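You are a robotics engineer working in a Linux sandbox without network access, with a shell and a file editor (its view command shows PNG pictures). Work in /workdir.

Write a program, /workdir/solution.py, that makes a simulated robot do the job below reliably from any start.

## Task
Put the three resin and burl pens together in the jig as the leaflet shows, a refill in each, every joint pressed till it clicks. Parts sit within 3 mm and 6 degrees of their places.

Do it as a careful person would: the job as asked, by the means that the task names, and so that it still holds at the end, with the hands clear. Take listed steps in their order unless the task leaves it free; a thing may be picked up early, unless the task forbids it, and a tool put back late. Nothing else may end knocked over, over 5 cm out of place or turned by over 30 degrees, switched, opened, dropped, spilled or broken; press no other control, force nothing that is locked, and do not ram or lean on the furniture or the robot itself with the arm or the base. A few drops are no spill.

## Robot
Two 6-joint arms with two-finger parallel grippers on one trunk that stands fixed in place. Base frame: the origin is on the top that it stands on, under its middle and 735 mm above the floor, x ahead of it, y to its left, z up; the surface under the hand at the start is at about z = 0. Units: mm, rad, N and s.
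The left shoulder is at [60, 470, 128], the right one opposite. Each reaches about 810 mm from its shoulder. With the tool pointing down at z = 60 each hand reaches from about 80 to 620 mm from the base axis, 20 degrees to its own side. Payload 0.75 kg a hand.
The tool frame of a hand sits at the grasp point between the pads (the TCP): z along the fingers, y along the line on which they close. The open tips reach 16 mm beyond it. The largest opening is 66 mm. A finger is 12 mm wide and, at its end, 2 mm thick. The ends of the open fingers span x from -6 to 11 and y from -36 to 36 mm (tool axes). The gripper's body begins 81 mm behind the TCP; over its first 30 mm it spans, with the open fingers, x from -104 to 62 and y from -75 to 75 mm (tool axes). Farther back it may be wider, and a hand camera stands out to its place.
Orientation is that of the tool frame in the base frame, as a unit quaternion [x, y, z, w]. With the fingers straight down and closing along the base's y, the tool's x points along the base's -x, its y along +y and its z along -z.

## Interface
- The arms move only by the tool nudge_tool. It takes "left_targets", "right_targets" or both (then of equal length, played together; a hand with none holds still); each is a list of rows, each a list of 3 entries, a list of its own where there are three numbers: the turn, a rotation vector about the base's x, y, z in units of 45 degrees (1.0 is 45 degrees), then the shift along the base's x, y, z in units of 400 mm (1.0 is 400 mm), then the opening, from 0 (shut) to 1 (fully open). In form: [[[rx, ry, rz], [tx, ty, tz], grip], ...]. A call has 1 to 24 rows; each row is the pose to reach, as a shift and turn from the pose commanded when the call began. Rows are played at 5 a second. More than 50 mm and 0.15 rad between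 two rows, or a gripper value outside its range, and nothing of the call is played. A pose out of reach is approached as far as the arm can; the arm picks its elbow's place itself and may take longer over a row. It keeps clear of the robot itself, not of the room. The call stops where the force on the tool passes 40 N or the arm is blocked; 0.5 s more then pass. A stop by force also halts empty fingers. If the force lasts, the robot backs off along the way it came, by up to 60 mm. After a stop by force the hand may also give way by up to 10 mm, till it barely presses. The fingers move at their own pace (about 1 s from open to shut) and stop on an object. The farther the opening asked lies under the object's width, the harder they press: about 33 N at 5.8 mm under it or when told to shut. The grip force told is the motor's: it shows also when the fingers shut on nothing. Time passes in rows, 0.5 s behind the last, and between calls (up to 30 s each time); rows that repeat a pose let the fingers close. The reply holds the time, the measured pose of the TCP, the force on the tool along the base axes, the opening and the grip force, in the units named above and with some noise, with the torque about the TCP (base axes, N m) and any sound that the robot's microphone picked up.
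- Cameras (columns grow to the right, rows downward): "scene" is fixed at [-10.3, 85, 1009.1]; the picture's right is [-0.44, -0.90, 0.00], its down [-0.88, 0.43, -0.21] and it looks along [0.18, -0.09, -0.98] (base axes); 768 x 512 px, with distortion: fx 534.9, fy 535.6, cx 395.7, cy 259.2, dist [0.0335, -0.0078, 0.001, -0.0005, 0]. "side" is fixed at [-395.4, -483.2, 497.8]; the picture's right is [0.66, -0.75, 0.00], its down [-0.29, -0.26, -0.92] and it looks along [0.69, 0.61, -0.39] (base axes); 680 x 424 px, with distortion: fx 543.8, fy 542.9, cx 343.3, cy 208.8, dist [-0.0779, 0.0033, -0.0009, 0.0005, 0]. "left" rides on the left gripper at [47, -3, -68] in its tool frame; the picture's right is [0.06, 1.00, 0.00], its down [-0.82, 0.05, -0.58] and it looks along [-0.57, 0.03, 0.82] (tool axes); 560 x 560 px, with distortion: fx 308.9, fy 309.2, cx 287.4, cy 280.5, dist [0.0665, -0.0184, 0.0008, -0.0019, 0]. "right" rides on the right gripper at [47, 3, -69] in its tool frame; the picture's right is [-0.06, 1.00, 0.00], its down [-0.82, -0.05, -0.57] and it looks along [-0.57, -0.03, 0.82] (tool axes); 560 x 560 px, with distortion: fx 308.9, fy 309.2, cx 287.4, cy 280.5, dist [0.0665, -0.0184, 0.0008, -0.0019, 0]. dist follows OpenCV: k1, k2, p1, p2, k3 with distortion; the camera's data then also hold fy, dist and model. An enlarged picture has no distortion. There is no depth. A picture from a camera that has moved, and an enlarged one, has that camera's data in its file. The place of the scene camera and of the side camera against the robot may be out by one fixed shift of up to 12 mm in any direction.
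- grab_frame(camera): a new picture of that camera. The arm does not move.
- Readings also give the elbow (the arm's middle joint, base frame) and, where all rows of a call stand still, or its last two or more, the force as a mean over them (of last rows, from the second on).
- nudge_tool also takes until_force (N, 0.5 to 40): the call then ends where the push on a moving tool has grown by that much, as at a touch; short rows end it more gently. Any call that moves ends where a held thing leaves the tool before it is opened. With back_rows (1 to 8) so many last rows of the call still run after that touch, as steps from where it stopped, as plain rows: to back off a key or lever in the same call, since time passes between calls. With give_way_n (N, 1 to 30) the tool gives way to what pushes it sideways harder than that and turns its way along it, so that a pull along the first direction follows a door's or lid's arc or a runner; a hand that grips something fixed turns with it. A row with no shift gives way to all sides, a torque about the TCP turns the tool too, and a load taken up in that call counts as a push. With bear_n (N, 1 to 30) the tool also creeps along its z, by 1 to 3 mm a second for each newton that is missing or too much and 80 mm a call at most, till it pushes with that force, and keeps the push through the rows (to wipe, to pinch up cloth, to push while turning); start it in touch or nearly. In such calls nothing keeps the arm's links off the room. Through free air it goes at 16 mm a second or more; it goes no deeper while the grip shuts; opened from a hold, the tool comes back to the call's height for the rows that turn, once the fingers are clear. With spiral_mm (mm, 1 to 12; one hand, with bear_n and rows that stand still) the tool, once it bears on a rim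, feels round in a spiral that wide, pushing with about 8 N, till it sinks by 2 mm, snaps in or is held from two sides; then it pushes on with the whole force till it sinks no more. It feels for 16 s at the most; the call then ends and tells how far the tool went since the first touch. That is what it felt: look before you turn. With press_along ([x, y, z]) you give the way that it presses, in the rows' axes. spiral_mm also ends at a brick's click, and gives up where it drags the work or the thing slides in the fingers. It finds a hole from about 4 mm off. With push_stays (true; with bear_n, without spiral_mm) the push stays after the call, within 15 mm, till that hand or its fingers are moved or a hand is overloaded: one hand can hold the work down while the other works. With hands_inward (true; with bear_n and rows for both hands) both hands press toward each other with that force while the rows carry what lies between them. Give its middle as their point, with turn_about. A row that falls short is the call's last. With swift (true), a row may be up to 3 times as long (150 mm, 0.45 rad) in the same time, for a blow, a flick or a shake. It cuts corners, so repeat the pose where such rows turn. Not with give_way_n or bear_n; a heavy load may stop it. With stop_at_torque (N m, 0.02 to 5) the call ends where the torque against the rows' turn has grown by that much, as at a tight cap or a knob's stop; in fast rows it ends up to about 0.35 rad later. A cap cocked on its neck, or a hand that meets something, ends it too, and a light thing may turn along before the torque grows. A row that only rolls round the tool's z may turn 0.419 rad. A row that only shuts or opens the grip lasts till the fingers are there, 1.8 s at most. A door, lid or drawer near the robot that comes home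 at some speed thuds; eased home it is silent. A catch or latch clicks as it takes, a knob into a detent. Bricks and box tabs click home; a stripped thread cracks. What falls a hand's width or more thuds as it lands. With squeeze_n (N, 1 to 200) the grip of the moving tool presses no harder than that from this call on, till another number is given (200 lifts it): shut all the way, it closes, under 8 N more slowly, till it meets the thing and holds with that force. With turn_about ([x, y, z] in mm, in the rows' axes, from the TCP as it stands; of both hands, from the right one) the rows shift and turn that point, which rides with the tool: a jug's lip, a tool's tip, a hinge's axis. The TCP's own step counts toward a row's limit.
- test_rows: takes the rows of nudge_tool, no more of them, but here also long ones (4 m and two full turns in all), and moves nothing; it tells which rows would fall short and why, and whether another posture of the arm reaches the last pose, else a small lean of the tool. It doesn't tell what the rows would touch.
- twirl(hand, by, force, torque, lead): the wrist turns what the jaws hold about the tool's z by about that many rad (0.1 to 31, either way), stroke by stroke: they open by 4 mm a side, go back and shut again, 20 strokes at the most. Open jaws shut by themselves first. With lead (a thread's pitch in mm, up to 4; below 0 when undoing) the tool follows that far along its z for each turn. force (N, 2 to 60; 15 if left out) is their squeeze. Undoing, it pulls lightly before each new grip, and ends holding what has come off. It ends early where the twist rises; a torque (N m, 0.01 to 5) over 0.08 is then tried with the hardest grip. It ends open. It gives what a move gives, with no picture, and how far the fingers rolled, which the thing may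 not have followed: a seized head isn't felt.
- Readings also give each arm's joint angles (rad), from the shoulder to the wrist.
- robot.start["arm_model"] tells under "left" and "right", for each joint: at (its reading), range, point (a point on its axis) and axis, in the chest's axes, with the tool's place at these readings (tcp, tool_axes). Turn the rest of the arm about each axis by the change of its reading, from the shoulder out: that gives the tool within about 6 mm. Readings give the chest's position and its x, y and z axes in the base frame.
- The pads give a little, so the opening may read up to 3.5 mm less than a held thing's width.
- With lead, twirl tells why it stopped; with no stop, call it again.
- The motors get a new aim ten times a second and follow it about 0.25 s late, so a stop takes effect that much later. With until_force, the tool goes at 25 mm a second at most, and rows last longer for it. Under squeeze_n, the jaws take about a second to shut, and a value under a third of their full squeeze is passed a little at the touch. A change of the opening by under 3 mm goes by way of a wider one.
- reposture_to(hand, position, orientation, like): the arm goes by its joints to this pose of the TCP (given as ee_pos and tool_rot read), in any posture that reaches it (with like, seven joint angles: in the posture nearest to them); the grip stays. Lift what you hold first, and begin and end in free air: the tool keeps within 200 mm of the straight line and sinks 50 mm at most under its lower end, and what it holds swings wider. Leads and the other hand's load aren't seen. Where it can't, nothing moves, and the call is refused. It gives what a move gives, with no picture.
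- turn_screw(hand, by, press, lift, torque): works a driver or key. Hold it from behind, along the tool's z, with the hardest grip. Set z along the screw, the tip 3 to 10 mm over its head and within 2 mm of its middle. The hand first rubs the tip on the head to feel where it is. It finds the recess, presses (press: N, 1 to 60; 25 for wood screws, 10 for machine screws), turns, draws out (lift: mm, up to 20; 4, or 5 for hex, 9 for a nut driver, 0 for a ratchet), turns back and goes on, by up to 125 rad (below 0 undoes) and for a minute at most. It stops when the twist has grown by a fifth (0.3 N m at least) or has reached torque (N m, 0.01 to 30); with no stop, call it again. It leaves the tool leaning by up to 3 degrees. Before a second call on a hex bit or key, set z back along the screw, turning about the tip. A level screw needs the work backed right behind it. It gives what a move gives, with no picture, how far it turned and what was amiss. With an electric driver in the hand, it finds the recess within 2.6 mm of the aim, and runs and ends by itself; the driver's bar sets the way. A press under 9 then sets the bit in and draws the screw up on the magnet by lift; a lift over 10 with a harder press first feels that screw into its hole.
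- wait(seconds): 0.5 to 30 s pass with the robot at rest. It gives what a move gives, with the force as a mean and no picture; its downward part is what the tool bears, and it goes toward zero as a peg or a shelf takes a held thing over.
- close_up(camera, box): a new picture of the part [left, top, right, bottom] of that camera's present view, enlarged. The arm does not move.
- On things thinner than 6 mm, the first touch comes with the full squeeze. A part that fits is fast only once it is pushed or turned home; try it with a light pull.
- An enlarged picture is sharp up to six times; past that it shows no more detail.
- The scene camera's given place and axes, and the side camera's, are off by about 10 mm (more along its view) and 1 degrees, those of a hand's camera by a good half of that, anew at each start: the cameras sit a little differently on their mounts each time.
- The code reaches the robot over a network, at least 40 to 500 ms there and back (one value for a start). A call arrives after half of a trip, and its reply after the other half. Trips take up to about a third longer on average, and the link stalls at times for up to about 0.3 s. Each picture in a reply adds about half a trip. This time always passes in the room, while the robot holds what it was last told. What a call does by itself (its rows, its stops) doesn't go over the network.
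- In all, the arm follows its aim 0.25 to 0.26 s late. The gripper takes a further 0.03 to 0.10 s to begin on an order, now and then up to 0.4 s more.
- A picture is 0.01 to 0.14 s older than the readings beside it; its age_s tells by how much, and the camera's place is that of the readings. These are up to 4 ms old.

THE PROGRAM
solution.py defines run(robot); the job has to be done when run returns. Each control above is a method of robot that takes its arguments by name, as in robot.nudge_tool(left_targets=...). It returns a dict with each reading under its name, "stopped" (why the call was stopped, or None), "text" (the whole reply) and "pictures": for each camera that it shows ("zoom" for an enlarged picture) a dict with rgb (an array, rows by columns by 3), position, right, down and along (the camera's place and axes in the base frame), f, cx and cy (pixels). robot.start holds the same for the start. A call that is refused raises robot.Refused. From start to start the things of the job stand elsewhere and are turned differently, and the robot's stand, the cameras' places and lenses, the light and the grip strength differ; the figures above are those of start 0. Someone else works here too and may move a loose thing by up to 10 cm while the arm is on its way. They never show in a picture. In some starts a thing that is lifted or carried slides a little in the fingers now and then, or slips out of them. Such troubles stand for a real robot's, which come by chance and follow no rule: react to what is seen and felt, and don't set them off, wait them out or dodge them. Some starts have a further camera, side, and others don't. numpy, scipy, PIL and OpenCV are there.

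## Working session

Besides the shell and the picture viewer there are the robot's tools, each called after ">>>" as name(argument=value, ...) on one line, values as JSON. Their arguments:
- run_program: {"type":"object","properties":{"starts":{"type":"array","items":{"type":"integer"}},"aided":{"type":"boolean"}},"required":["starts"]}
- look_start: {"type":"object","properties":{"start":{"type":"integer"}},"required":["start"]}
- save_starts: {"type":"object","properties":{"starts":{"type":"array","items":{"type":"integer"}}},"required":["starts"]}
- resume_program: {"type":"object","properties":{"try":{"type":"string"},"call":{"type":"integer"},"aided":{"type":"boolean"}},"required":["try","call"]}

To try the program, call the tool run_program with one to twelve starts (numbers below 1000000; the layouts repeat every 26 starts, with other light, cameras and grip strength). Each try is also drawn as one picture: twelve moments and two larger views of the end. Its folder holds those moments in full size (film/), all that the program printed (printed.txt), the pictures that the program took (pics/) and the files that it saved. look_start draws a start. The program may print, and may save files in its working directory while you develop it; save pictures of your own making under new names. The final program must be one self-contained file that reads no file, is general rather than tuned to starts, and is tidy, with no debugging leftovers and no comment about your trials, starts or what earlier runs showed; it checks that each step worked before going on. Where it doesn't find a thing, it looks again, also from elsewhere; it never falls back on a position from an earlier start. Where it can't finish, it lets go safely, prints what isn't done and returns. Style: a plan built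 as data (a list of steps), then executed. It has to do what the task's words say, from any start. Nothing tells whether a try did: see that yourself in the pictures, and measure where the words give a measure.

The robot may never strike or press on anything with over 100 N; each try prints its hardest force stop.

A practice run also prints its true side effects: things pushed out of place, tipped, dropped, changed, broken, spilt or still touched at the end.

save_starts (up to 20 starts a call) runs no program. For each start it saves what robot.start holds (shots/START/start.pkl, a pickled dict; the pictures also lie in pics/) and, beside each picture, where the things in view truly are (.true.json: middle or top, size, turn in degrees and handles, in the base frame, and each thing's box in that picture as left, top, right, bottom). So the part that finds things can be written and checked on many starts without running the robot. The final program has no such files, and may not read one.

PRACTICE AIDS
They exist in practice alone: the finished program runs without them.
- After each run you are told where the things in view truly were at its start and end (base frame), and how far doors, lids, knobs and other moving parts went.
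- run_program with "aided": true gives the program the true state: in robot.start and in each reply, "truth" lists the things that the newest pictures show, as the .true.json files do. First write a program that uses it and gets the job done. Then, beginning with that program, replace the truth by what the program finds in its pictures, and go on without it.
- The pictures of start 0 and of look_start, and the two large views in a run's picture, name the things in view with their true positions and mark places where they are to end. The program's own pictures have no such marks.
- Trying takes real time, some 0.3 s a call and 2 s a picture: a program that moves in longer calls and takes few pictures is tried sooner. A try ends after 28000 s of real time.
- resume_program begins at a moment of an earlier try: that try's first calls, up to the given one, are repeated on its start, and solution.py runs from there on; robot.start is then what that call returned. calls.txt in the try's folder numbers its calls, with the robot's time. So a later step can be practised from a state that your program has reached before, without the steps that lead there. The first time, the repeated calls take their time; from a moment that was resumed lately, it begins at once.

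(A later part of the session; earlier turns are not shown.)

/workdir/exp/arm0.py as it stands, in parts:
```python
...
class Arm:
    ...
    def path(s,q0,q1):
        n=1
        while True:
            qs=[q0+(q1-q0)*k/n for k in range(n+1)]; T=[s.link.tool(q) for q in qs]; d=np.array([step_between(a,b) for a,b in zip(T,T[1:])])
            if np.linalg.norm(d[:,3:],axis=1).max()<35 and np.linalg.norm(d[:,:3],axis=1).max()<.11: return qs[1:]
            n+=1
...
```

>>> run_program(starts=[132,136,106,110,87,88,89,90,91,92,93,94])

```text
start 132: the program ran to its end; ended at 1446 s after 851 calls; force stops 0; side effects: none; picture: runs/060_start132/film.png
truly, at the start (base frame, mm): gold nib middle [217.0, 85.0, 41.0], turned -90.0 degrees; ink refill middle [362.0, -236.0, 71.0], turned -90.0 degrees; silver nib middle [217.0, 137.0, 41.0], turned -90.0 degrees; ink refill middle [364.0, -288.0, 71.0], turned -90.0 degrees; black nib middle [217.0, 189.0, 41.0], turned -90.0 degrees; ink refill middle [364.0, -339.0, 71.0], turned -90.0 degrees; long teal barrel middle [389.0, -116.0, 47.0], turned 110.0 degrees; gold band middle [363.0, 189.0, 38.0], turned -90.0 degrees; short teal barrel middle [117.0, -137.0, 21.0], turned -164.0 degrees; gold clip cap middle [215.0, -287.0, 46.0], turned -90.0 degrees; long red barrel middle [350.0, 19.0, 47.0], turned 105.0 degrees; silver band middle [363.0, 85.0, 38.0], turned -90.0 degrees; short red barrel middle [124.0, -20.0, 21.0], turned 67.0 degrees; silver clip cap middle [215.0, -339.0, 46.0], turned -90.0 degrees; long purple barrel middle [395.0, 45.0, 47.0], turned -115.0 degrees; black band middle [363.0, 137.0, 38.0], turned -90.0 degrees
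truly, at the end (base frame, mm): gold nib middle [271.0, -13.0, 49.0], turned -105.0 degrees; ink refill middle [270.0, -14.0, 111.0], turned -63.0 degrees; silver nib middle [271.0, -75.0, 49.0], turned -102.0 degrees; ink refill middle [271.0, -75.0, 111.0], turned -65.0 degrees; black nib middle [271.0, -137.0, 49.0], turned -117.0 degrees; ink refill middle [270.0, -138.0, 111.0], turned -56.0 degrees; long teal barrel middle [271.0, -13.0, 91.0], turned 133.0 degrees; gold band middle [271.0, -14.0, 129.0], turned -118.0 degrees; short teal barrel middle [271.0, -14.0, 152.0], turned -177.0 degrees; gold clip cap middle [269.0, -14.0, 164.0], turned -89.0 degrees; long red barrel middle [271.0, -75.0, 91.0], turned 104.0 degrees; silver band middle [271.0, -75.0, 129.0], turned -116.0 degrees; short red barrel middle [271.0, -75.0, 152.0], turned 50.0 degrees; silver clip cap middle [269.0, -75.0, 164.0], turned -89.0 degrees; long purple barrel middle [270.0, -137.0, 91.0], turned -115.0 degrees; black band middle [270.0, -137.0, 129.0], turned -120.0 degrees
All three pens are done.

start 136: the program ran to its end; ended at 1362 s after 804 calls; force stops 0; side effects: none; picture: runs/060_start136/film.png
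truly, at the start (base frame, mm): gold nib middle [217.0, 85.0, 41.0], turned -90.0 degrees; ink refill middle [363.0, -236.0, 71.0], turned -90.0 degrees; silver nib middle [217.0, 137.0, 41.0], turned -90.0 degrees; ink refill middle [364.0, -288.0, 71.0], turned -90.0 degrees; black nib middle [217.0, 189.0, 41.0], turned -90.0 degrees; ink refill middle [364.0, -339.0, 71.0], turned -90.0 degrees; long teal barrel middle [478.0, 221.0, 7.0], turned 127.0 degrees; gold band middle [363.0, 189.0, 38.0], turned -90.0 degrees; short teal barrel middle [255.0, -278.0, 39.0], turned -167.0 degrees; gold clip cap middle [215.0, -287.0, 46.0], turned -90.0 degrees; long red barrel middle [312.0, 98.0, 47.0], turned 4.0 degrees; silver band middle [363.0, 85.0, 38.0], turned -90.0 degrees; short red barrel middle [388.0, -17.0, 39.0], turned 158.0 degrees; silver clip cap middle [215.0, -339.0, 46.0], turned -90.0 degrees; long purple barrel middle [167.0, 245.0, 29.0], turned -120.0 degrees; black band middle [363.0, 137.0, 38.0], turned -90.0 degrees
truly, at the end (base frame, mm): gold nib middle [271.0, -13.0, 49.0], turned -105.0 degrees; ink refill middle [271.0, -13.0, 111.0], turned -40.0 degrees; silver nib middle [271.0, -75.0, 49.0], turned -87.0 degrees; ink refill middle [271.0, -75.0, 111.0], turned -53.0 degrees; black nib middle [271.0, -137.0, 49.0], turned -125.0 degrees; ink refill middle [271.0, -137.0, 111.0], turned -41.0 degrees; long teal barrel middle [271.0, -14.0, 91.0], turned -34.0 degrees; gold band middle [271.0, -14.0, 129.0], turned -117.0 degrees; short teal barrel middle [271.0, -14.0, 152.0], turned -130.0 degrees; gold clip cap middle [269.0, -14.0, 164.0], turned -90.0 degrees; long red barrel middle [271.0, -75.0, 91.0], turned 12.0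 degrees; silver band middle [271.0, -75.0, 129.0], turned -132.0 degrees; short red barrel middle [271.0, -75.0, 152.0], turned 164.0 degrees; silver clip cap middle [269.0, -75.0, 164.0], turned -90.0 degrees; long purple barrel middle [271.0, -137.0, 91.0], turned -135.0 degrees; black band middle [271.0, -137.0, 129.0], turned -76.0 degrees
All three pens are done.

start 106: the program ran to its end; ended at 1390 s after 841 calls; force stops 0; side effects: none; picture: runs/060_start106/film.png
truly, at the start (base frame, mm): gold nib middle [217.0, 85.0, 41.0], turned -90.0 degrees; ink refill middle [362.0, -236.0, 71.0], turned -90.0 degrees; silver nib middle [217.0, 137.0, 41.0], turned -90.0 degrees; ink refill middle [364.0, -288.0, 71.0], turned -90.0 degrees; black nib middle [217.0, 189.0, 41.0], turned -90.0 degrees; ink refill middle [364.0, -339.0, 71.0], turned -90.0 degrees; long teal barrel middle [389.0, -116.0, 47.0], turned 110.0 degrees; gold band middle [363.0, 189.0, 38.0], turned -90.0 degrees; short teal barrel middle [117.0, -137.0, 21.0], turned -164.0 degrees; gold clip cap middle [215.0, -287.0, 46.0], turned -90.0 degrees; long red barrel middle [350.0, 19.0, 47.0], turned 105.0 degrees; silver band middle [363.0, 85.0, 38.0], turned -90.0 degrees; short red barrel middle [124.0, -20.0, 21.0], turned 67.0 degrees; silver clip cap middle [215.0, -339.0, 46.0], turned -90.0 degrees; long purple barrel middle [395.0, 45.0, 47.0], turned -115.0 degrees; black band middle [363.0, 137.0, 38.0], turned -90.0 degrees
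truly, at the end (base frame, mm): gold nib middle [271.0, -13.0, 49.0], turned -104.0 degrees; ink refill middle [271.0, -14.0, 111.0], turned -63.0 degrees; silver nib middle [271.0, -75.0, 49.0], turned -101.0 degrees; ink refill middle [271.0, -76.0, 111.0], turned -63.0 degrees; black nib middle [271.0, -137.0, 49.0], turned -118.0 degrees; ink refill middle [271.0, -137.0, 111.0], turned -45.0 degrees; long teal barrel middle [271.0, -13.0, 91.0], turned 124.0 degrees; gold band middle [271.0, -14.0, 129.0], turned -116.0 degrees; short teal barrel middle [271.0, -14.0, 152.0], turned -176.0 degrees; gold clip cap middle [269.0, -14.0, 164.0], turned -89.0 degrees; long red barrel middle [271.0, -76.0, 91.0], turned 106.0 degrees; silver band middle [271.0, -76.0, 129.0], turned -114.0 degrees; short red barrel middle [271.0, -76.0, 152.0], turned 52.0 degrees; silver clip cap middle [269.0, -76.0, 164.0], turned -90.0 degrees; long purple barrel middle [271.0, -137.0, 91.0], turned -117.0 degrees; black band middle [270.0, -137.0, 129.0], turned -115.0 degrees
All three pens are done.

start 110: the program ran to its end; ended at 1737 s after 934 calls; force stops 0; side effects: none; picture: runs/060_start110/film.png
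truly, at the start (base frame, mm): gold nib middle [217.0, 85.0, 41.0], turned -90.0 degrees; ink refill middle [363.0, -236.0, 71.0], turned -90.0 degrees; silver nib middle [217.0, 137.0, 41.0], turned -90.0 degrees; ink refill middle [364.0, -288.0, 71.0], turned -90.0 degrees; black nib middle [217.0, 189.0, 41.0], turned -90.0 degrees; ink refill middle [364.0, -339.0, 71.0], turned -90.0 degrees; long teal barrel middle [478.0, 221.0, 7.0], turned 127.0 degrees; gold band middle [363.0, 189.0, 38.0], turned -90.0 degrees; short teal barrel middle [255.0, -278.0, 39.0], turned -166.0 degrees; gold clip cap middle [215.0, -287.0, 46.0], turned -90.0 degrees; long red barrel middle [312.0, 98.0, 47.0], turned 4.0 degrees; silver band middle [363.0, 85.0, 38.0], turned -90.0 degrees; short red barrel middle [388.0, -17.0, 39.0], turned 158.0 degrees; silver clip cap middle [215.0, -339.0, 46.0], turned -90.0 degrees; long purple barrel middle [167.0, 245.0, 29.0], turned -120.0 degrees; black band middle [363.0, 137.0, 38.0], turned -90.0 degrees
truly, at the end (base frame, mm): silver nib middle [271.0, -75.0, 49.0], turned -99.0 degrees; black nib middle [271.0, -137.0, 49.0], turned -130.0 degrees; ink refill middle [271.0, -138.0, 111.0], turned -55.0 degrees; long teal barrel middle [271.0, -13.0, 91.0], turned 33.0 degrees; gold band middle [271.0, -13.0, 129.0], turned -100.0 degrees; short teal barrel middle [271.0, -13.0, 152.0], turned -135.0 degrees; gold clip cap middle [269.0, -13.0, 164.0], turned -90.0 degrees; long red barrel middle [271.0, -75.0, 91.0], turned -1.0 degrees; silver band middle [271.0, -75.0, 129.0], turned -113.0 degrees; short red barrel middle [271.0, -76.0, 152.0], turned 161.0 degrees; silver clip cap middle [269.0, -76.0, 164.0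], turned -89.0 degrees; long purple barrel middle [271.0, -137.0, 91.0], turned -160.0 degrees; black band middle [271.0, -137.0, 129.0], turned -80.0 degrees; short purple barrel middle [271.0, -137.0, 152.0], turned -140.0 degrees; black clip cap middle [270.0, -137.0, 164.0], turned -90.0 degrees; blue work t-shirt middle [329.0, 452.0, 50.0], its own corners (two of the hem, then the upper outer ends) [[286.0, 353.0, 6.0], [304.0, 385.0, 5.0], [369.0, 355.0, 34.0], [354.0, 355.0, 8.0]], the middle of its top edge [350.0, 510.0, 83.0], 12% lying open
All three pens are done.

start 87: the program ran to its end; ended at 1426 s after 786 calls; force stops 0; side effects: none; picture: runs/060_start87/film.png
truly, at the start (base frame, mm): gold nib middle [217.0, -15.0, 41.0], turned -90.0 degrees; ink refill middle [362.0, -336.0, 71.0], turned -90.0 degrees; silver nib middle [217.0, 37.0, 41.0], turned -90.0 degrees; ink refill middle [364.0, -388.0, 71.0], turned -90.0 degrees; black nib middle [217.0, 89.0, 41.0], turned -90.0 degrees; ink refill middle [364.0, -439.0, 71.0], turned -90.0 degrees; long teal barrel middle [132.0, -169.0, 29.0], turned 154.0 degrees; gold band middle [363.0, 89.0, 38.0], turned -90.0 degrees; short teal barrel middle [120.0, -137.0, 21.0], turned 91.0 degrees; gold clip cap middle [215.0, -387.0, 46.0], turned -90.0 degrees; long red barrel middle [402.0, -128.0, 47.0], turned 177.0 degrees; silver band middle [363.0, -15.0, 38.0], turned -90.0 degrees; short red barrel middle [153.0, -87.0, 21.0], turned 14.0 degrees; silver clip cap middle [215.0, -439.0, 46.0], turned -90.0 degrees; long purple barrel middle [278.0, 101.0, 47.0], turned 150.0 degrees; black band middle [363.0, 37.0, 38.0], turned -90.0 degrees
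truly, at the end (base frame, mm): gold nib middle [271.0, -113.0, 49.0], turned -104.0 degrees; ink refill middle [271.0, -113.0, 111.0], turned -56.0 degrees; silver nib middle [271.0, -175.0, 49.0], turned -117.0 degrees; ink refill middle [270.0, -176.0, 111.0], turned -54.0 degrees; black nib middle [271.0, -237.0, 49.0], turned -116.0 degrees; ink refill middle [271.0, -237.0, 111.0], turned -54.0 degrees; long teal barrel middle [271.0, -113.0, 91.0], turned 138.0 degrees; gold band middle [271.0, -113.0, 129.0], turned -94.0 degrees; short teal barrel middle [271.0, -113.0, 152.0], turned 62.0 degrees; gold clip cap middle [269.0, -113.0, 164.0], turned -91.0 degrees; long red barrel middle [271.0, -175.0, 91.0], turned -180.0 degrees; silver band middle [271.0, -176.0, 129.0], turned -106.0 degrees; short red barrel middle [271.0, -176.0, 152.0], turned -21.0 degrees; silver clip cap middle [269.0, -176.0, 164.0], turned -90.0 degrees; long purple barrel middle [271.0, -237.0, 91.0], turned 121.0 degrees; black band middle [271.0, -237.0, 129.0], turned -105.0 degrees
All three pens are done.

start 88: the program ran to its end; ended at 1448 s after 811 calls; force stops 0; side effects: none; picture: runs/060_start88/film.png
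truly, at the start (base frame, mm): gold nib middle [217.0, 35.0, 41.0], turned -90.0 degrees; ink refill middle [363.0, -286.0, 71.0], turned -90.0 degrees; silver nib middle [217.0, 87.0, 41.0], turned -90.0 degrees; ink refill middle [364.0, -338.0, 71.0], turned -90.0 degrees; black nib middle [217.0, 139.0, 41.0], turned -90.0 degrees; ink refill middle [364.0, -389.0, 71.0], turned -90.0 degrees; long teal barrel middle [151.0, 179.0, 7.0], turned -91.0 degrees; gold band middle [363.0, 139.0, 38.0], turned -90.0 degrees; short teal barrel middle [163.0, -246.0, 21.0], turned -6.0 degrees; gold clip cap middle [215.0, -337.0, 46.0], turned -90.0 degrees; long red barrel middle [398.0, 204.0, 29.0], turned 147.0 degrees; silver band middle [363.0, 35.0, 38.0], turned -90.0 degrees; short red barrel middle [462.0, -390.0, 21.0], turned 63.0 degrees; silver clip cap middle [215.0, -389.0, 46.0], turned -90.0 degrees; long purple barrel middle [194.0, -127.0, 47.0], turned -169.0 degrees; black band middle [363.0, 87.0, 38.0], turned -90.0 degrees
truly, at the end (base frame, mm): gold nib middle [271.0, -63.0, 49.0], turned -102.0 degrees; ink refill middle [271.0, -63.0, 111.0], turned -76.0 degrees; silver nib middle [271.0, -125.0, 49.0], turned -102.0 degrees; ink refill middle [271.0, -125.0, 111.0], turned -44.0 degrees; black nib middle [271.0, -187.0, 49.0], turned -91.0 degrees; ink refill middle [271.0, -187.0, 111.0], turned -53.0 degrees; long teal barrel middle [271.0, -63.0, 91.0], turned -15.0 degrees; gold band middle [271.0, -63.0, 129.0], turned -137.0 degrees; short teal barrel middle [271.0, -63.0, 152.0], turned 53.0 degrees; gold clip cap middle [269.0, -63.0, 164.0], turned -90.0 degrees; long red barrel middle [271.0, -125.0, 91.0], turned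 88.0 degrees; silver band middle [271.0, -125.0, 129.0], turned -96.0 degrees; short red barrel middle [271.0, -125.0, 152.0], turned 109.0 degrees; silver clip cap middle [269.0, -125.0, 164.0], turned -90.0 degrees; long purple barrel middle [271.0, -187.0, 91.0], turned 166.0 degrees; black band middle [271.0, -187.0, 129.0], turned -106.0 degrees
All three pens are done.

start 89: the program ran to its end; ended at 1488 s after 888 calls; force stops 0; side effects: none; picture: runs/060_start89/film.png
truly, at the start (base frame, mm): gold nib middle [217.0, 185.0, 41.0], turned -90.0 degrees; ink refill middle [363.0, -136.0, 71.0], turned -90.0 degrees; silver nib middle [217.0, 237.0, 41.0], turned -90.0 degrees; ink refill middle [364.0, -188.0, 71.0], turned -90.0 degrees; black nib middle [217.0, 289.0, 41.0], turned -90.0 degrees; ink refill middle [364.0, -239.0, 71.0], turned -90.0 degrees; long teal barrel middle [408.0, 244.0, 47.0], turned 86.0 degrees; gold band middle [363.0, 289.0, 38.0], turned -90.0 degrees; short teal barrel middle [132.0, 52.0, 21.0], turned -53.0 degrees; gold clip cap middle [215.0, -187.0, 46.0], turned -90.0 degrees; long red barrel middle [439.0, 354.0, 29.0], turned 41.0 degrees; silver band middle [363.0, 185.0, 38.0], turned -90.0 degrees; short red barrel middle [139.0, -235.0, 21.0], turned -63.0 degrees; silver clip cap middle [215.0, -239.0, 46.0], turned -90.0 degrees; long purple barrel middle [182.0, -119.0, 47.0], turned 75.0 degrees; black band middle [363.0, 237.0, 38.0], turned -90.0 degrees
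truly, at the end (base frame, mm): gold nib middle [271.0, 87.0, 49.0], turned -85.0 degrees; ink refill middle [270.0, 87.0, 111.0], turned -40.0 degrees; silver nib middle [271.0, 25.0, 49.0], turned -99.0 degrees; ink refill middle [271.0, 24.0, 111.0], turned -47.0 degrees; black nib middle [271.0, -37.0, 49.0], turned -102.0 degrees; ink refill middle [271.0, -38.0, 111.0], turned -32.0 degrees; long teal barrel middle [271.0, 87.0, 91.0], turned 56.0 degrees; gold band middle [270.0, 87.0, 129.0], turned -123.0 degrees; short teal barrel middle [270.0, 87.0, 152.0], turned -33.0 degrees; gold clip cap middle [268.0, 87.0, 164.0], turned -90.0 degrees; long red barrel middle [271.0, 24.0, 91.0], turned -12.0 degrees; silver band middle [271.0, 24.0, 129.0], turned -114.0 degrees; short red barrel middle [271.0, 24.0, 152.0], turned -96.0 degrees; silver clip cap middle [269.0, 24.0, 164.0], turned -86.0 degrees; long purple barrel middle [271.0, -37.0, 91.0], turned 81.0 degrees; black band middle [271.0, -37.0, 129.0], turned -114.0 degrees
All three pens are done.

start 90: the program ran to its end; ended at 1723 s after 897 calls; force stops 0; side effects: none; picture: runs/060_start90/film.png
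truly, at the start (base frame, mm): gold nib middle [217.0, 185.0, 41.0], turned -90.0 degrees; ink refill middle [363.0, -136.0, 71.0], turned -90.0 degrees; silver nib middle [217.0, 237.0, 41.0], turned -90.0 degrees; ink refill middle [364.0, -188.0, 71.0], turned -90.0 degrees; black nib middle [217.0, 289.0, 41.0], turned -90.0 degrees; ink refill middle [364.0, -239.0, 71.0], turned -90.0 degrees; long teal barrel middle [136.0, 29.0, 29.0], turned 85.0 degrees; gold band middle [363.0, 289.0, 38.0], turned -90.0 degrees; short teal barrel middle [403.0, -223.0, 39.0], turned -66.0 degrees; gold clip cap middle [215.0, -187.0, 46.0], turned -90.0 degrees; long red barrel middle [151.0, 240.0, 7.0], turned -93.0 degrees; silver band middle [363.0, 185.0, 38.0], turned -90.0 degrees; short red barrel middle [130.0, -174.0, 21.0], turned 33.0 degrees; silver clip cap middle [215.0, -239.0, 46.0], turned -90.0 degrees; long purple barrel middle [311.0, 374.0, 29.0], turned -160.0 degrees; black band middle [363.0, 237.0, 38.0], turned -90.0 degrees
truly, at the end (base frame, mm): gold nib middle [271.0, 87.0, 49.0], turned -87.0 degrees; ink refill middle [271.0, 87.0, 111.0], turned -29.0 degrees; silver nib middle [271.0, 25.0, 49.0], turned -91.0 degrees; ink refill middle [270.0, 25.0, 111.0], turned -67.0 degrees; black nib middle [271.0, -37.0, 49.0], turned -124.0 degrees; ink refill middle [270.0, -37.0, 111.0], turned -72.0 degrees; long teal barrel middle [271.0, 87.0, 91.0], turned 103.0 degrees; gold band middle [271.0, 87.0, 129.0], turned -126.0 degrees; short teal barrel middle [271.0, 87.0, 152.0], turned 7.0 degrees; gold clip cap middle [269.0, 87.0, 165.0], turned -90.0 degrees; long red barrel middle [271.0, 25.0, 91.0], turned -9.0 degrees;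 silver band middle [271.0, 25.0, 129.0], turned -106.0 degrees; short red barrel middle [270.0, 25.0, 152.0], turned 27.0 degrees; silver clip cap middle [269.0, 25.0, 164.0], turned -91.0 degrees; long purple barrel middle [270.0, -37.0, 91.0], turned 136.0 degrees; black band middle [270.0, -37.0, 129.0], turned -137.0 degrees
All three pens are done.

start 91: the program ran to its end; ended at 1595 s after 953 calls; force stops 0; side effects: none; picture: runs/060_start91/film.png
truly, at the start (base frame, mm): gold nib middle [217.0, 185.0, 41.0], turned -90.0 degrees; ink refill middle [362.0, -136.0, 71.0], turned -90.0 degrees; silver nib middle [217.0, 237.0, 41.0], turned -90.0 degrees; ink refill middle [364.0, -188.0, 71.0], turned -90.0 degrees; black nib middle [217.0, 289.0, 41.0], turned -90.0 degrees; ink refill middle [364.0, -239.0, 71.0], turned -90.0 degrees; long teal barrel middle [151.0, 143.0, 7.0], turned -90.0 degrees; gold band middle [363.0, 289.0, 38.0], turned -90.0 degrees; short teal barrel middle [463.0, -229.0, 21.0], turned 147.0 degrees; gold clip cap middle [215.0, -187.0, 46.0], turned -90.0 degrees; long red barrel middle [390.0, 376.0, 29.0], turned -25.0 degrees; silver band middle [363.0, 185.0, 38.0], turned -90.0 degrees; short red barrel middle [254.0, -176.0, 39.0], turned -44.0 degrees; silver clip cap middle [215.0, -239.0, 46.0], turned -90.0 degrees; long purple barrel middle [185.0, -68.0, 47.0], turned -68.0 degrees; black band middle [363.0, 237.0, 38.0], turned -90.0 degrees
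truly, at the end (base frame, mm): gold nib middle [271.0, 87.0, 49.0], turned -98.0 degrees; ink refill middle [270.0, 87.0, 111.0], turned -95.0 degrees; silver nib middle [271.0, 25.0, 49.0], turned -95.0 degrees; ink refill middle [271.0, 25.0, 111.0], turned -71.0 degrees; black nib middle [271.0, -37.0, 49.0], turned -119.0 degrees; ink refill middle [271.0, -37.0, 111.0], turned -83.0 degrees; long teal barrel middle [271.0, 87.0, 91.0], turned 63.0 degrees; gold band middle [271.0, 87.0, 129.0], turned -132.0 degrees; short teal barrel middle [271.0, 87.0, 152.0], turned -162.0 degrees; gold clip cap middle [269.0, 87.0, 164.0], turned -90.0 degrees; long red barrel middle [271.0, 25.0, 91.0], turned -75.0 degrees; silver band middle [271.0, 25.0, 129.0], turned -107.0 degrees; short red barrel middle [271.0, 25.0, 152.0], turned -21.0 degrees; silver clip cap middle [269.0, 25.0, 165.0], turned -90.0 degrees; long purple barrel middle [271.0, -36.0, 91.0], turned -88.0 degrees; black band middle [271.0, -36.0, 129.0], turned -137.0 degrees
All three pens are done.

start 92: the program ran to its end; ended at 1362 s after 763 calls; force stops 0; side effects: none; picture: runs/060_start92/film.png
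truly, at the start (base frame, mm): gold nib middle [217.0, 35.0, 41.0], turned -90.0 degrees; ink refill middle [363.0, -286.0, 71.0], turned -90.0 degrees; silver nib middle [217.0, 87.0, 41.0], turned -90.0 degrees; ink refill middle [364.0, -338.0, 71.0], turned -90.0 degrees; black nib middle [217.0, 139.0, 41.0], turned -90.0 degrees; ink refill middle [364.0, -389.0, 71.0], turned -90.0 degrees; long teal barrel middle [304.0, 140.0, 47.0], turned 11.0 degrees; gold band middle [363.0, 139.0, 38.0], turned -90.0 degrees; short teal barrel middle [205.0, -457.0, 21.0], turned -41.0 degrees; gold clip cap middle [215.0, -337.0, 46.0], turned -90.0 degrees; long red barrel middle [163.0, -130.0, 29.0], turned 166.0 degrees; silver band middle [363.0, 35.0, 38.0], turned -90.0 degrees; short red barrel middle [407.0, -346.0, 39.0], turned -106.0 degrees; silver clip cap middle [215.0, -389.0, 46.0], turned -90.0 degrees; long purple barrel middle [363.0, -43.0, 47.0], turned 134.0 degrees; black band middle [363.0, 87.0, 38.0], turned -90.0 degrees
truly, at the end (base frame, mm): gold nib middle [271.0, -63.0, 49.0], turned -104.0 degrees; ink refill middle [271.0, -63.0, 111.0], turned -64.0 degrees; silver nib middle [271.0, -124.0, 49.0], turned -98.0 degrees; ink refill middle [271.0, -124.0, 111.0], turned -46.0 degrees; black nib middle [271.0, -187.0, 49.0], turned -115.0 degrees; ink refill middle [271.0, -187.0, 111.0], turned -56.0 degrees; long teal barrel middle [271.0, -63.0, 91.0], turned -3.0 degrees; gold band middle [271.0, -64.0, 129.0], turned -114.0 degrees; short teal barrel middle [271.0, -64.0, 152.0], turned 2.0 degrees; gold clip cap middle [269.0, -64.0, 164.0], turned -90.0 degrees; long red barrel middle [271.0, -125.0, 91.0], turned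 157.0 degrees; silver band middle [271.0, -125.0, 129.0], turned -92.0 degrees; short red barrel middle [271.0, -125.0, 152.0], turned -55.0 degrees; silver clip cap middle [269.0, -125.0, 164.0], turned -90.0 degrees; long purple barrel middle [271.0, -187.0, 91.0], turned 118.0 degrees; black band middle [271.0, -187.0, 129.0], turned -109.0 degrees
All three pens are done.

start 93: the program ran to its end; ended at 1867 s after 933 calls; force stops 0; side effects: none; picture: runs/060_start93/film.png
truly, at the start (base frame, mm): gold nib middle [217.0, 185.0, 41.0], turned -90.0 degrees; ink refill middle [362.0, -136.0, 71.0], turned -90.0 degrees; silver nib middle [217.0, 237.0, 41.0], turned -90.0 degrees; ink refill middle [364.0, -188.0, 71.0], turned -90.0 degrees; black nib middle [217.0, 289.0, 41.0], turned -90.0 degrees; ink refill middle [364.0, -239.0, 71.0], turned -90.0 degrees; long teal barrel middle [165.0, 55.0, 29.0], turned 163.0 degrees; gold band middle [363.0, 289.0, 38.0], turned -90.0 degrees; short teal barrel middle [427.0, 30.0, 39.0], turned -57.0 degrees; gold clip cap middle [215.0, -187.0, 46.0], turned -90.0 degrees; long red barrel middle [429.0, 86.0, 47.0], turned -152.0 degrees; silver band middle [363.0, 185.0, 38.0], turned -90.0 degrees; short red barrel middle [121.0, -165.0, 21.0], turned -138.0 degrees; silver clip cap middle [215.0, -239.0, 46.0], turned -90.0 degrees; long purple barrel middle [185.0, 17.0, 47.0], turned -53.0 degrees; black band middle [363.0, 237.0, 38.0], turned -90.0 degrees
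truly, at the end (base frame, mm): gold nib middle [271.0, 87.0, 49.0], turned -96.0 degrees; ink refill middle [271.0, 86.0, 111.0], turned -50.0 degrees; silver nib middle [271.0, 25.0, 49.0], turned -85.0 degrees; ink refill middle [271.0, 25.0, 111.0], turned -62.0 degrees; black nib middle [271.0, -38.0, 49.0], turned -116.0 degrees; ink refill middle [271.0, -37.0, 111.0], turned -75.0 degrees; long teal barrel middle [271.0, 87.0, 91.0], turned 177.0 degrees; gold band middle [271.0, 86.0, 129.0], turned -133.0 degrees; short teal barrel middle [271.0, 86.0, 152.0], turned -84.0 degrees; gold clip cap middle [269.0, 86.0, 164.0], turned -92.0 degrees; long red barrel middle [271.0, 25.0, 91.0], turned -163.0 degrees; silver band middle [271.0, 25.0, 129.0], turned -98.0 degrees; short red barrel middle [271.0, 25.0, 152.0], turned -135.0 degrees; silver clip cap middle [269.0, 25.0, 164.0], turned -90.0 degrees; long purple barrel middle [271.0, -38.0, 91.0], turned -67.0 degrees; black band middle [271.0, -37.0, 129.0], turned -137.0 degrees
All three pens are done.

start 94: the program ran to its end; ended at 1836 s after 1102 calls; force stops 0; side effects: none; picture: runs/060_start94/film.png
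truly, at the start (base frame, mm): gold nib middle [217.0, 185.0, 41.0], turned -90.0 degrees; ink refill middle [363.0, -136.0, 71.0], turned -90.0 degrees; silver nib middle [217.0, 237.0, 41.0], turned -90.0 degrees; ink refill middle [364.0, -188.0, 71.0], turned -90.0 degrees; black nib middle [217.0, 289.0, 41.0], turned -90.0 degrees; ink refill middle [364.0, -239.0, 71.0], turned -90.0 degrees; long teal barrel middle [402.0, 165.0, 47.0], turned 113.0 degrees; gold band middle [363.0, 289.0, 38.0], turned -90.0 degrees; short teal barrel middle [200.0, 49.0, 39.0], turned -1.0 degrees; gold clip cap middle [215.0, -187.0, 46.0], turned -90.0 degrees; long red barrel middle [150.0, 18.0, 7.0], turned -101.0 degrees; silver band middle [363.0, 185.0, 38.0], turned -90.0 degrees; short red barrel middle [149.0, -272.0, 21.0], turned 94.0 degrees; silver clip cap middle [215.0, -239.0, 46.0], turned -90.0 degrees; long purple barrel middle [185.0, 272.0, 47.0], turned -154.0 degrees; black band middle [363.0, 237.0, 38.0], turned -90.0 degrees
truly, at the end (base frame, mm): gold nib middle [271.0, 87.0, 49.0], turned -89.0 degrees; ink refill middle [271.0, 87.0, 111.0], turned -35.0 degrees; silver nib middle [271.0, 25.0, 49.0], turned -94.0 degrees; ink refill middle [271.0, 24.0, 111.0], turned -70.0 degrees; black nib middle [271.0, -37.0, 49.0], turned -153.0 degrees; ink refill middle [270.0, -38.0, 111.0], turned -81.0 degrees; long teal barrel middle [271.0, 87.0, 91.0], turned 100.0 degrees; gold band middle [271.0, 87.0, 129.0], turned -126.0 degrees; short teal barrel middle [271.0, 87.0, 152.0], turned 96.0 degrees; gold clip cap middle [269.0, 87.0, 164.0], turned -87.0 degrees; long red barrel middle [271.0, 25.0, 91.0], turned 165.0 degrees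; silver band middle [271.0, 24.0, 129.0], turned -108.0 degrees; short red barrel middle [271.0, 24.0, 152.0], turned 91.0 degrees; silver clip cap middle [269.0, 24.0, 164.0], turned -90.0 degrees; long purple barrel middle [271.0, -38.0, 91.0], turned -159.0 degrees; black band middle [270.0, -38.0, 129.0], turned -108.0 degrees
All three pens are done.
```

```bash
cd /workdir && cat tools/ends.py && python3 tools/ends.py 060; ls runs/060_start110 runs/060_start110/film
```

```text
"""ends.py RUN: montage of the last check pictures (wide view of the purple pen) of each try"""
import sys,glob,os,json,cv2,numpy as np
ims=[]
for d in sorted(glob.glob(f'/workdir/runs/{sys.argv[1]}_start*'),key=lambda d:int(d.split('start')[1])):
    fs=sorted(glob.glob(d+'/pics/*.png'),key=lambda f:int(os.path.basename(f).split('_')[0]))
    wide=[f for f in fs if 'zoom' not in f][-1]; zs=[f for f in fs if 'zoom' in f][-1]
    a=cv2.resize(cv2.imread(wide),(400,400),interpolation=cv2.INTER_AREA); cv2.putText(a,d.split('_')[-1],(3,16),0,.6,(0,255,255),2)
    z=cv2.resize(cv2.imread(zs),(150,150),interpolation=cv2.INTER_AREA); a[250:,250:]=z
    ims.append(a)
while len(ims)%4: ims.append(ims[0]*0)
cv2.imwrite('/workdir/view/m.png',np.vstack([np.hstack(ims[i:i+4]) for i in range(0,len(ims),4)]))
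runs/060_start110:
calls.txt
film
film.png
pics
printed.txt
solution.py

runs/060_start110/film:
00_0s.png
01_47s.png
02_100s.png
03_164s.png
04_258s.png
05_414s.png
06_636s.png
07_785s.png
08_968s.png
09_1193s.png
10_1472s.png
11_1737s.png
```

View /workdir/view/m.png

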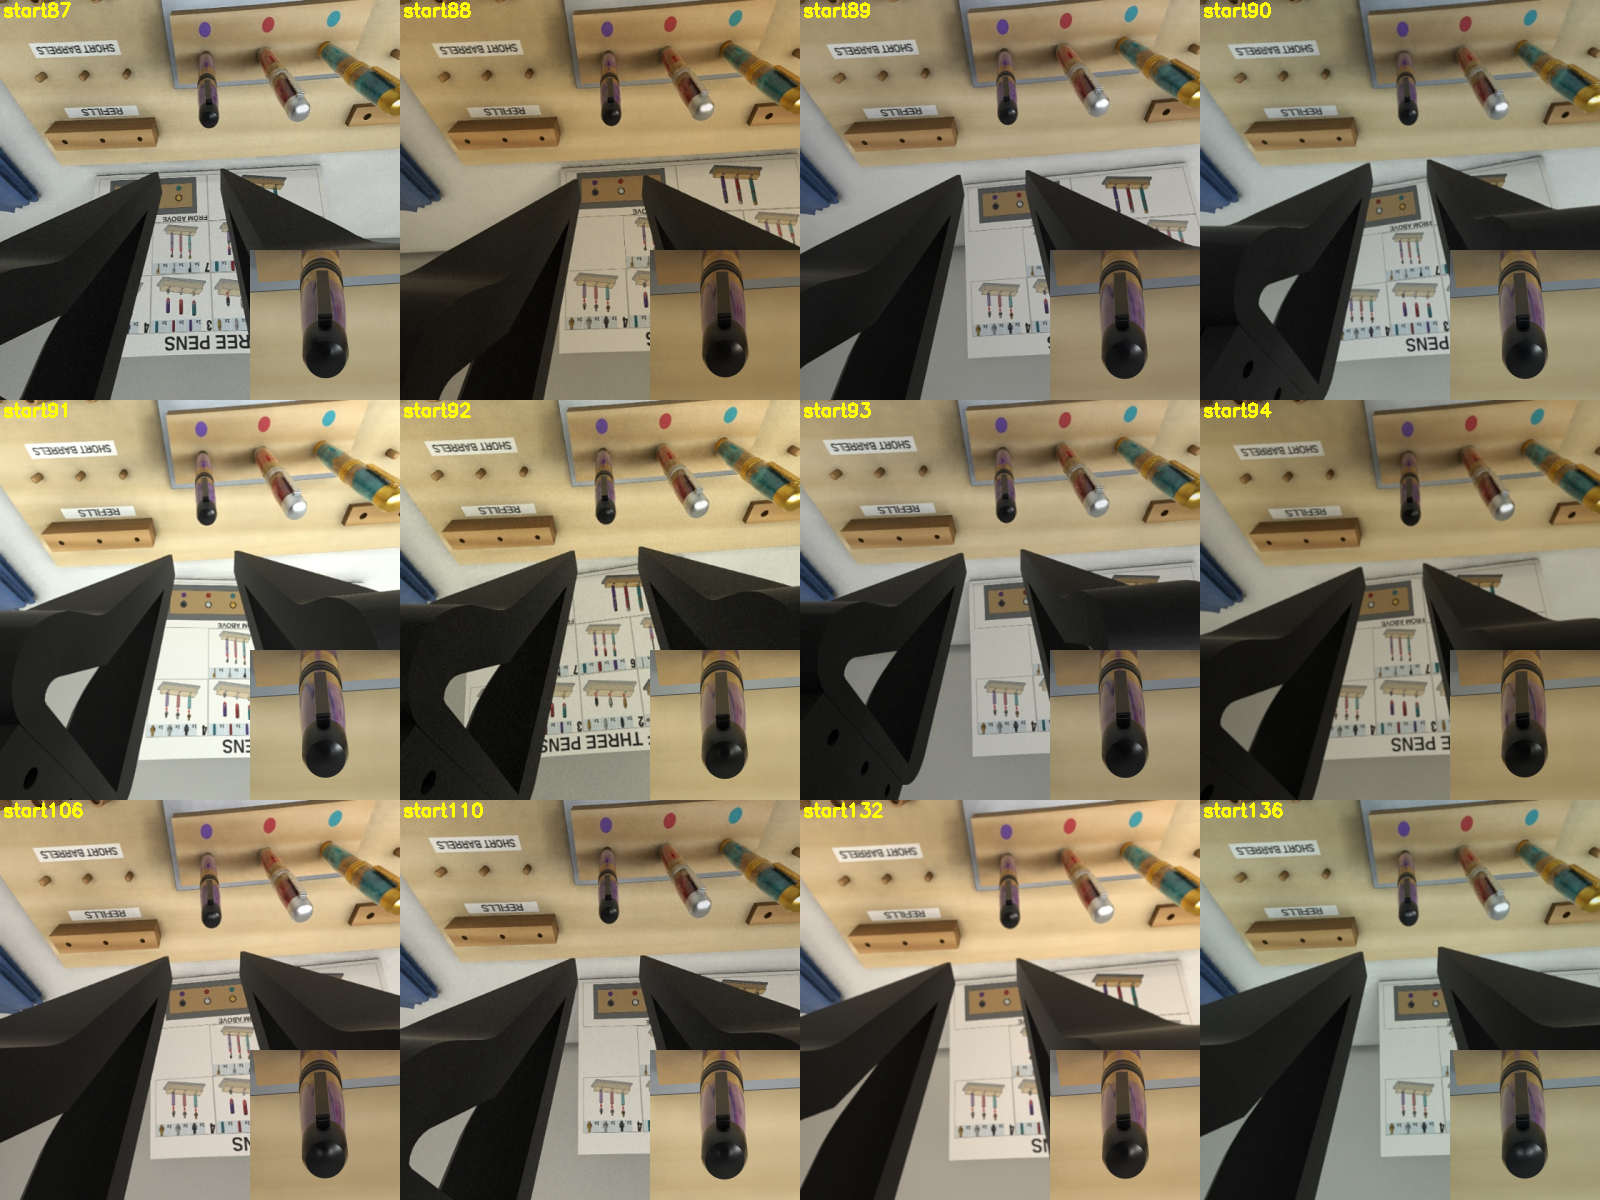

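```bash
cd /workdir && for d in runs/060_start*; do echo $d $(cut -d' ' -f4- $d/calls.txt | sort | uniq -c | tr '\n' ' '); done; cat > /tmp/w.py <<'E'
import sys,glob,os,cv2,numpy as np
d=sys.argv[1]; a,b=int(sys.argv[2]),int(sys.argv[3]); s=int(sys.argv[4]); n=1920//s
fs=sorted(glob.glob(f'/workdir/runs/{d}/pics/*zoom.png'),key=lambda f:int(os.path.basename(f).split('_')[0]))
fs=[f for f in fs if a<=int(os.path.basename(f).split('_')[0])<=b]
ims=[]
for f in fs:
    im=cv2.resize(cv2.imread(f),(s,s),interpolation=cv2.INTER_AREA); cv2.putText(im,os.path.basename(f).split('_')[0],(2,12),0,.42,(0,0,255),1); ims.append(im)
while len(ims)%n: ims.append(ims[0]*0)
cv2.imwrite(sys.argv[5],np.vstack([np.hstack(ims[i:i+n]) for i in range(0,len(ims),n)])); print(len(fs))
E
python3 /tmp/w.py 060_start110 0 9999 120 view/a.png; python3 /tmp/w.py 060_start94 0 9999 120 view/b.png
```

```text
runs/060_start106 187 close_up 49 grab_frame 582 nudge_tool 21 reposture_to 2 test_rows
runs/060_start110 189 close_up 61 grab_frame 659 nudge_tool 23 reposture_to 2 test_rows
runs/060_start132 193 close_up 48 grab_frame 587 nudge_tool 21 reposture_to 2 test_rows
runs/060_start136 176 close_up 56 grab_frame 549 nudge_tool 21 reposture_to 2 test_rows
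runs/060_start87 173 close_up 47 grab_frame 542 nudge_tool 20 reposture_to 4 test_rows
runs/060_start88 189 close_up 49 grab_frame 550 nudge_tool 21 reposture_to 2 test_rows
runs/060_start89 189 close_up 48 grab_frame 630 nudge_tool 21 reposture_to
runs/060_start90 192 close_up 50 grab_frame 632 nudge_tool 23 reposture_to
runs/060_start91 197 close_up 51 grab_frame 682 nudge_tool 23 reposture_to
runs/060_start92 182 close_up 48 grab_frame 510 nudge_tool 20 reposture_to 3 test_rows
runs/060_start93 200 close_up 51 grab_frame 658 nudge_tool 24 reposture_to
runs/060_start94 219 close_up 54 grab_frame 782 nudge_tool 26 reposture_to 21 test_rows
189
219
```

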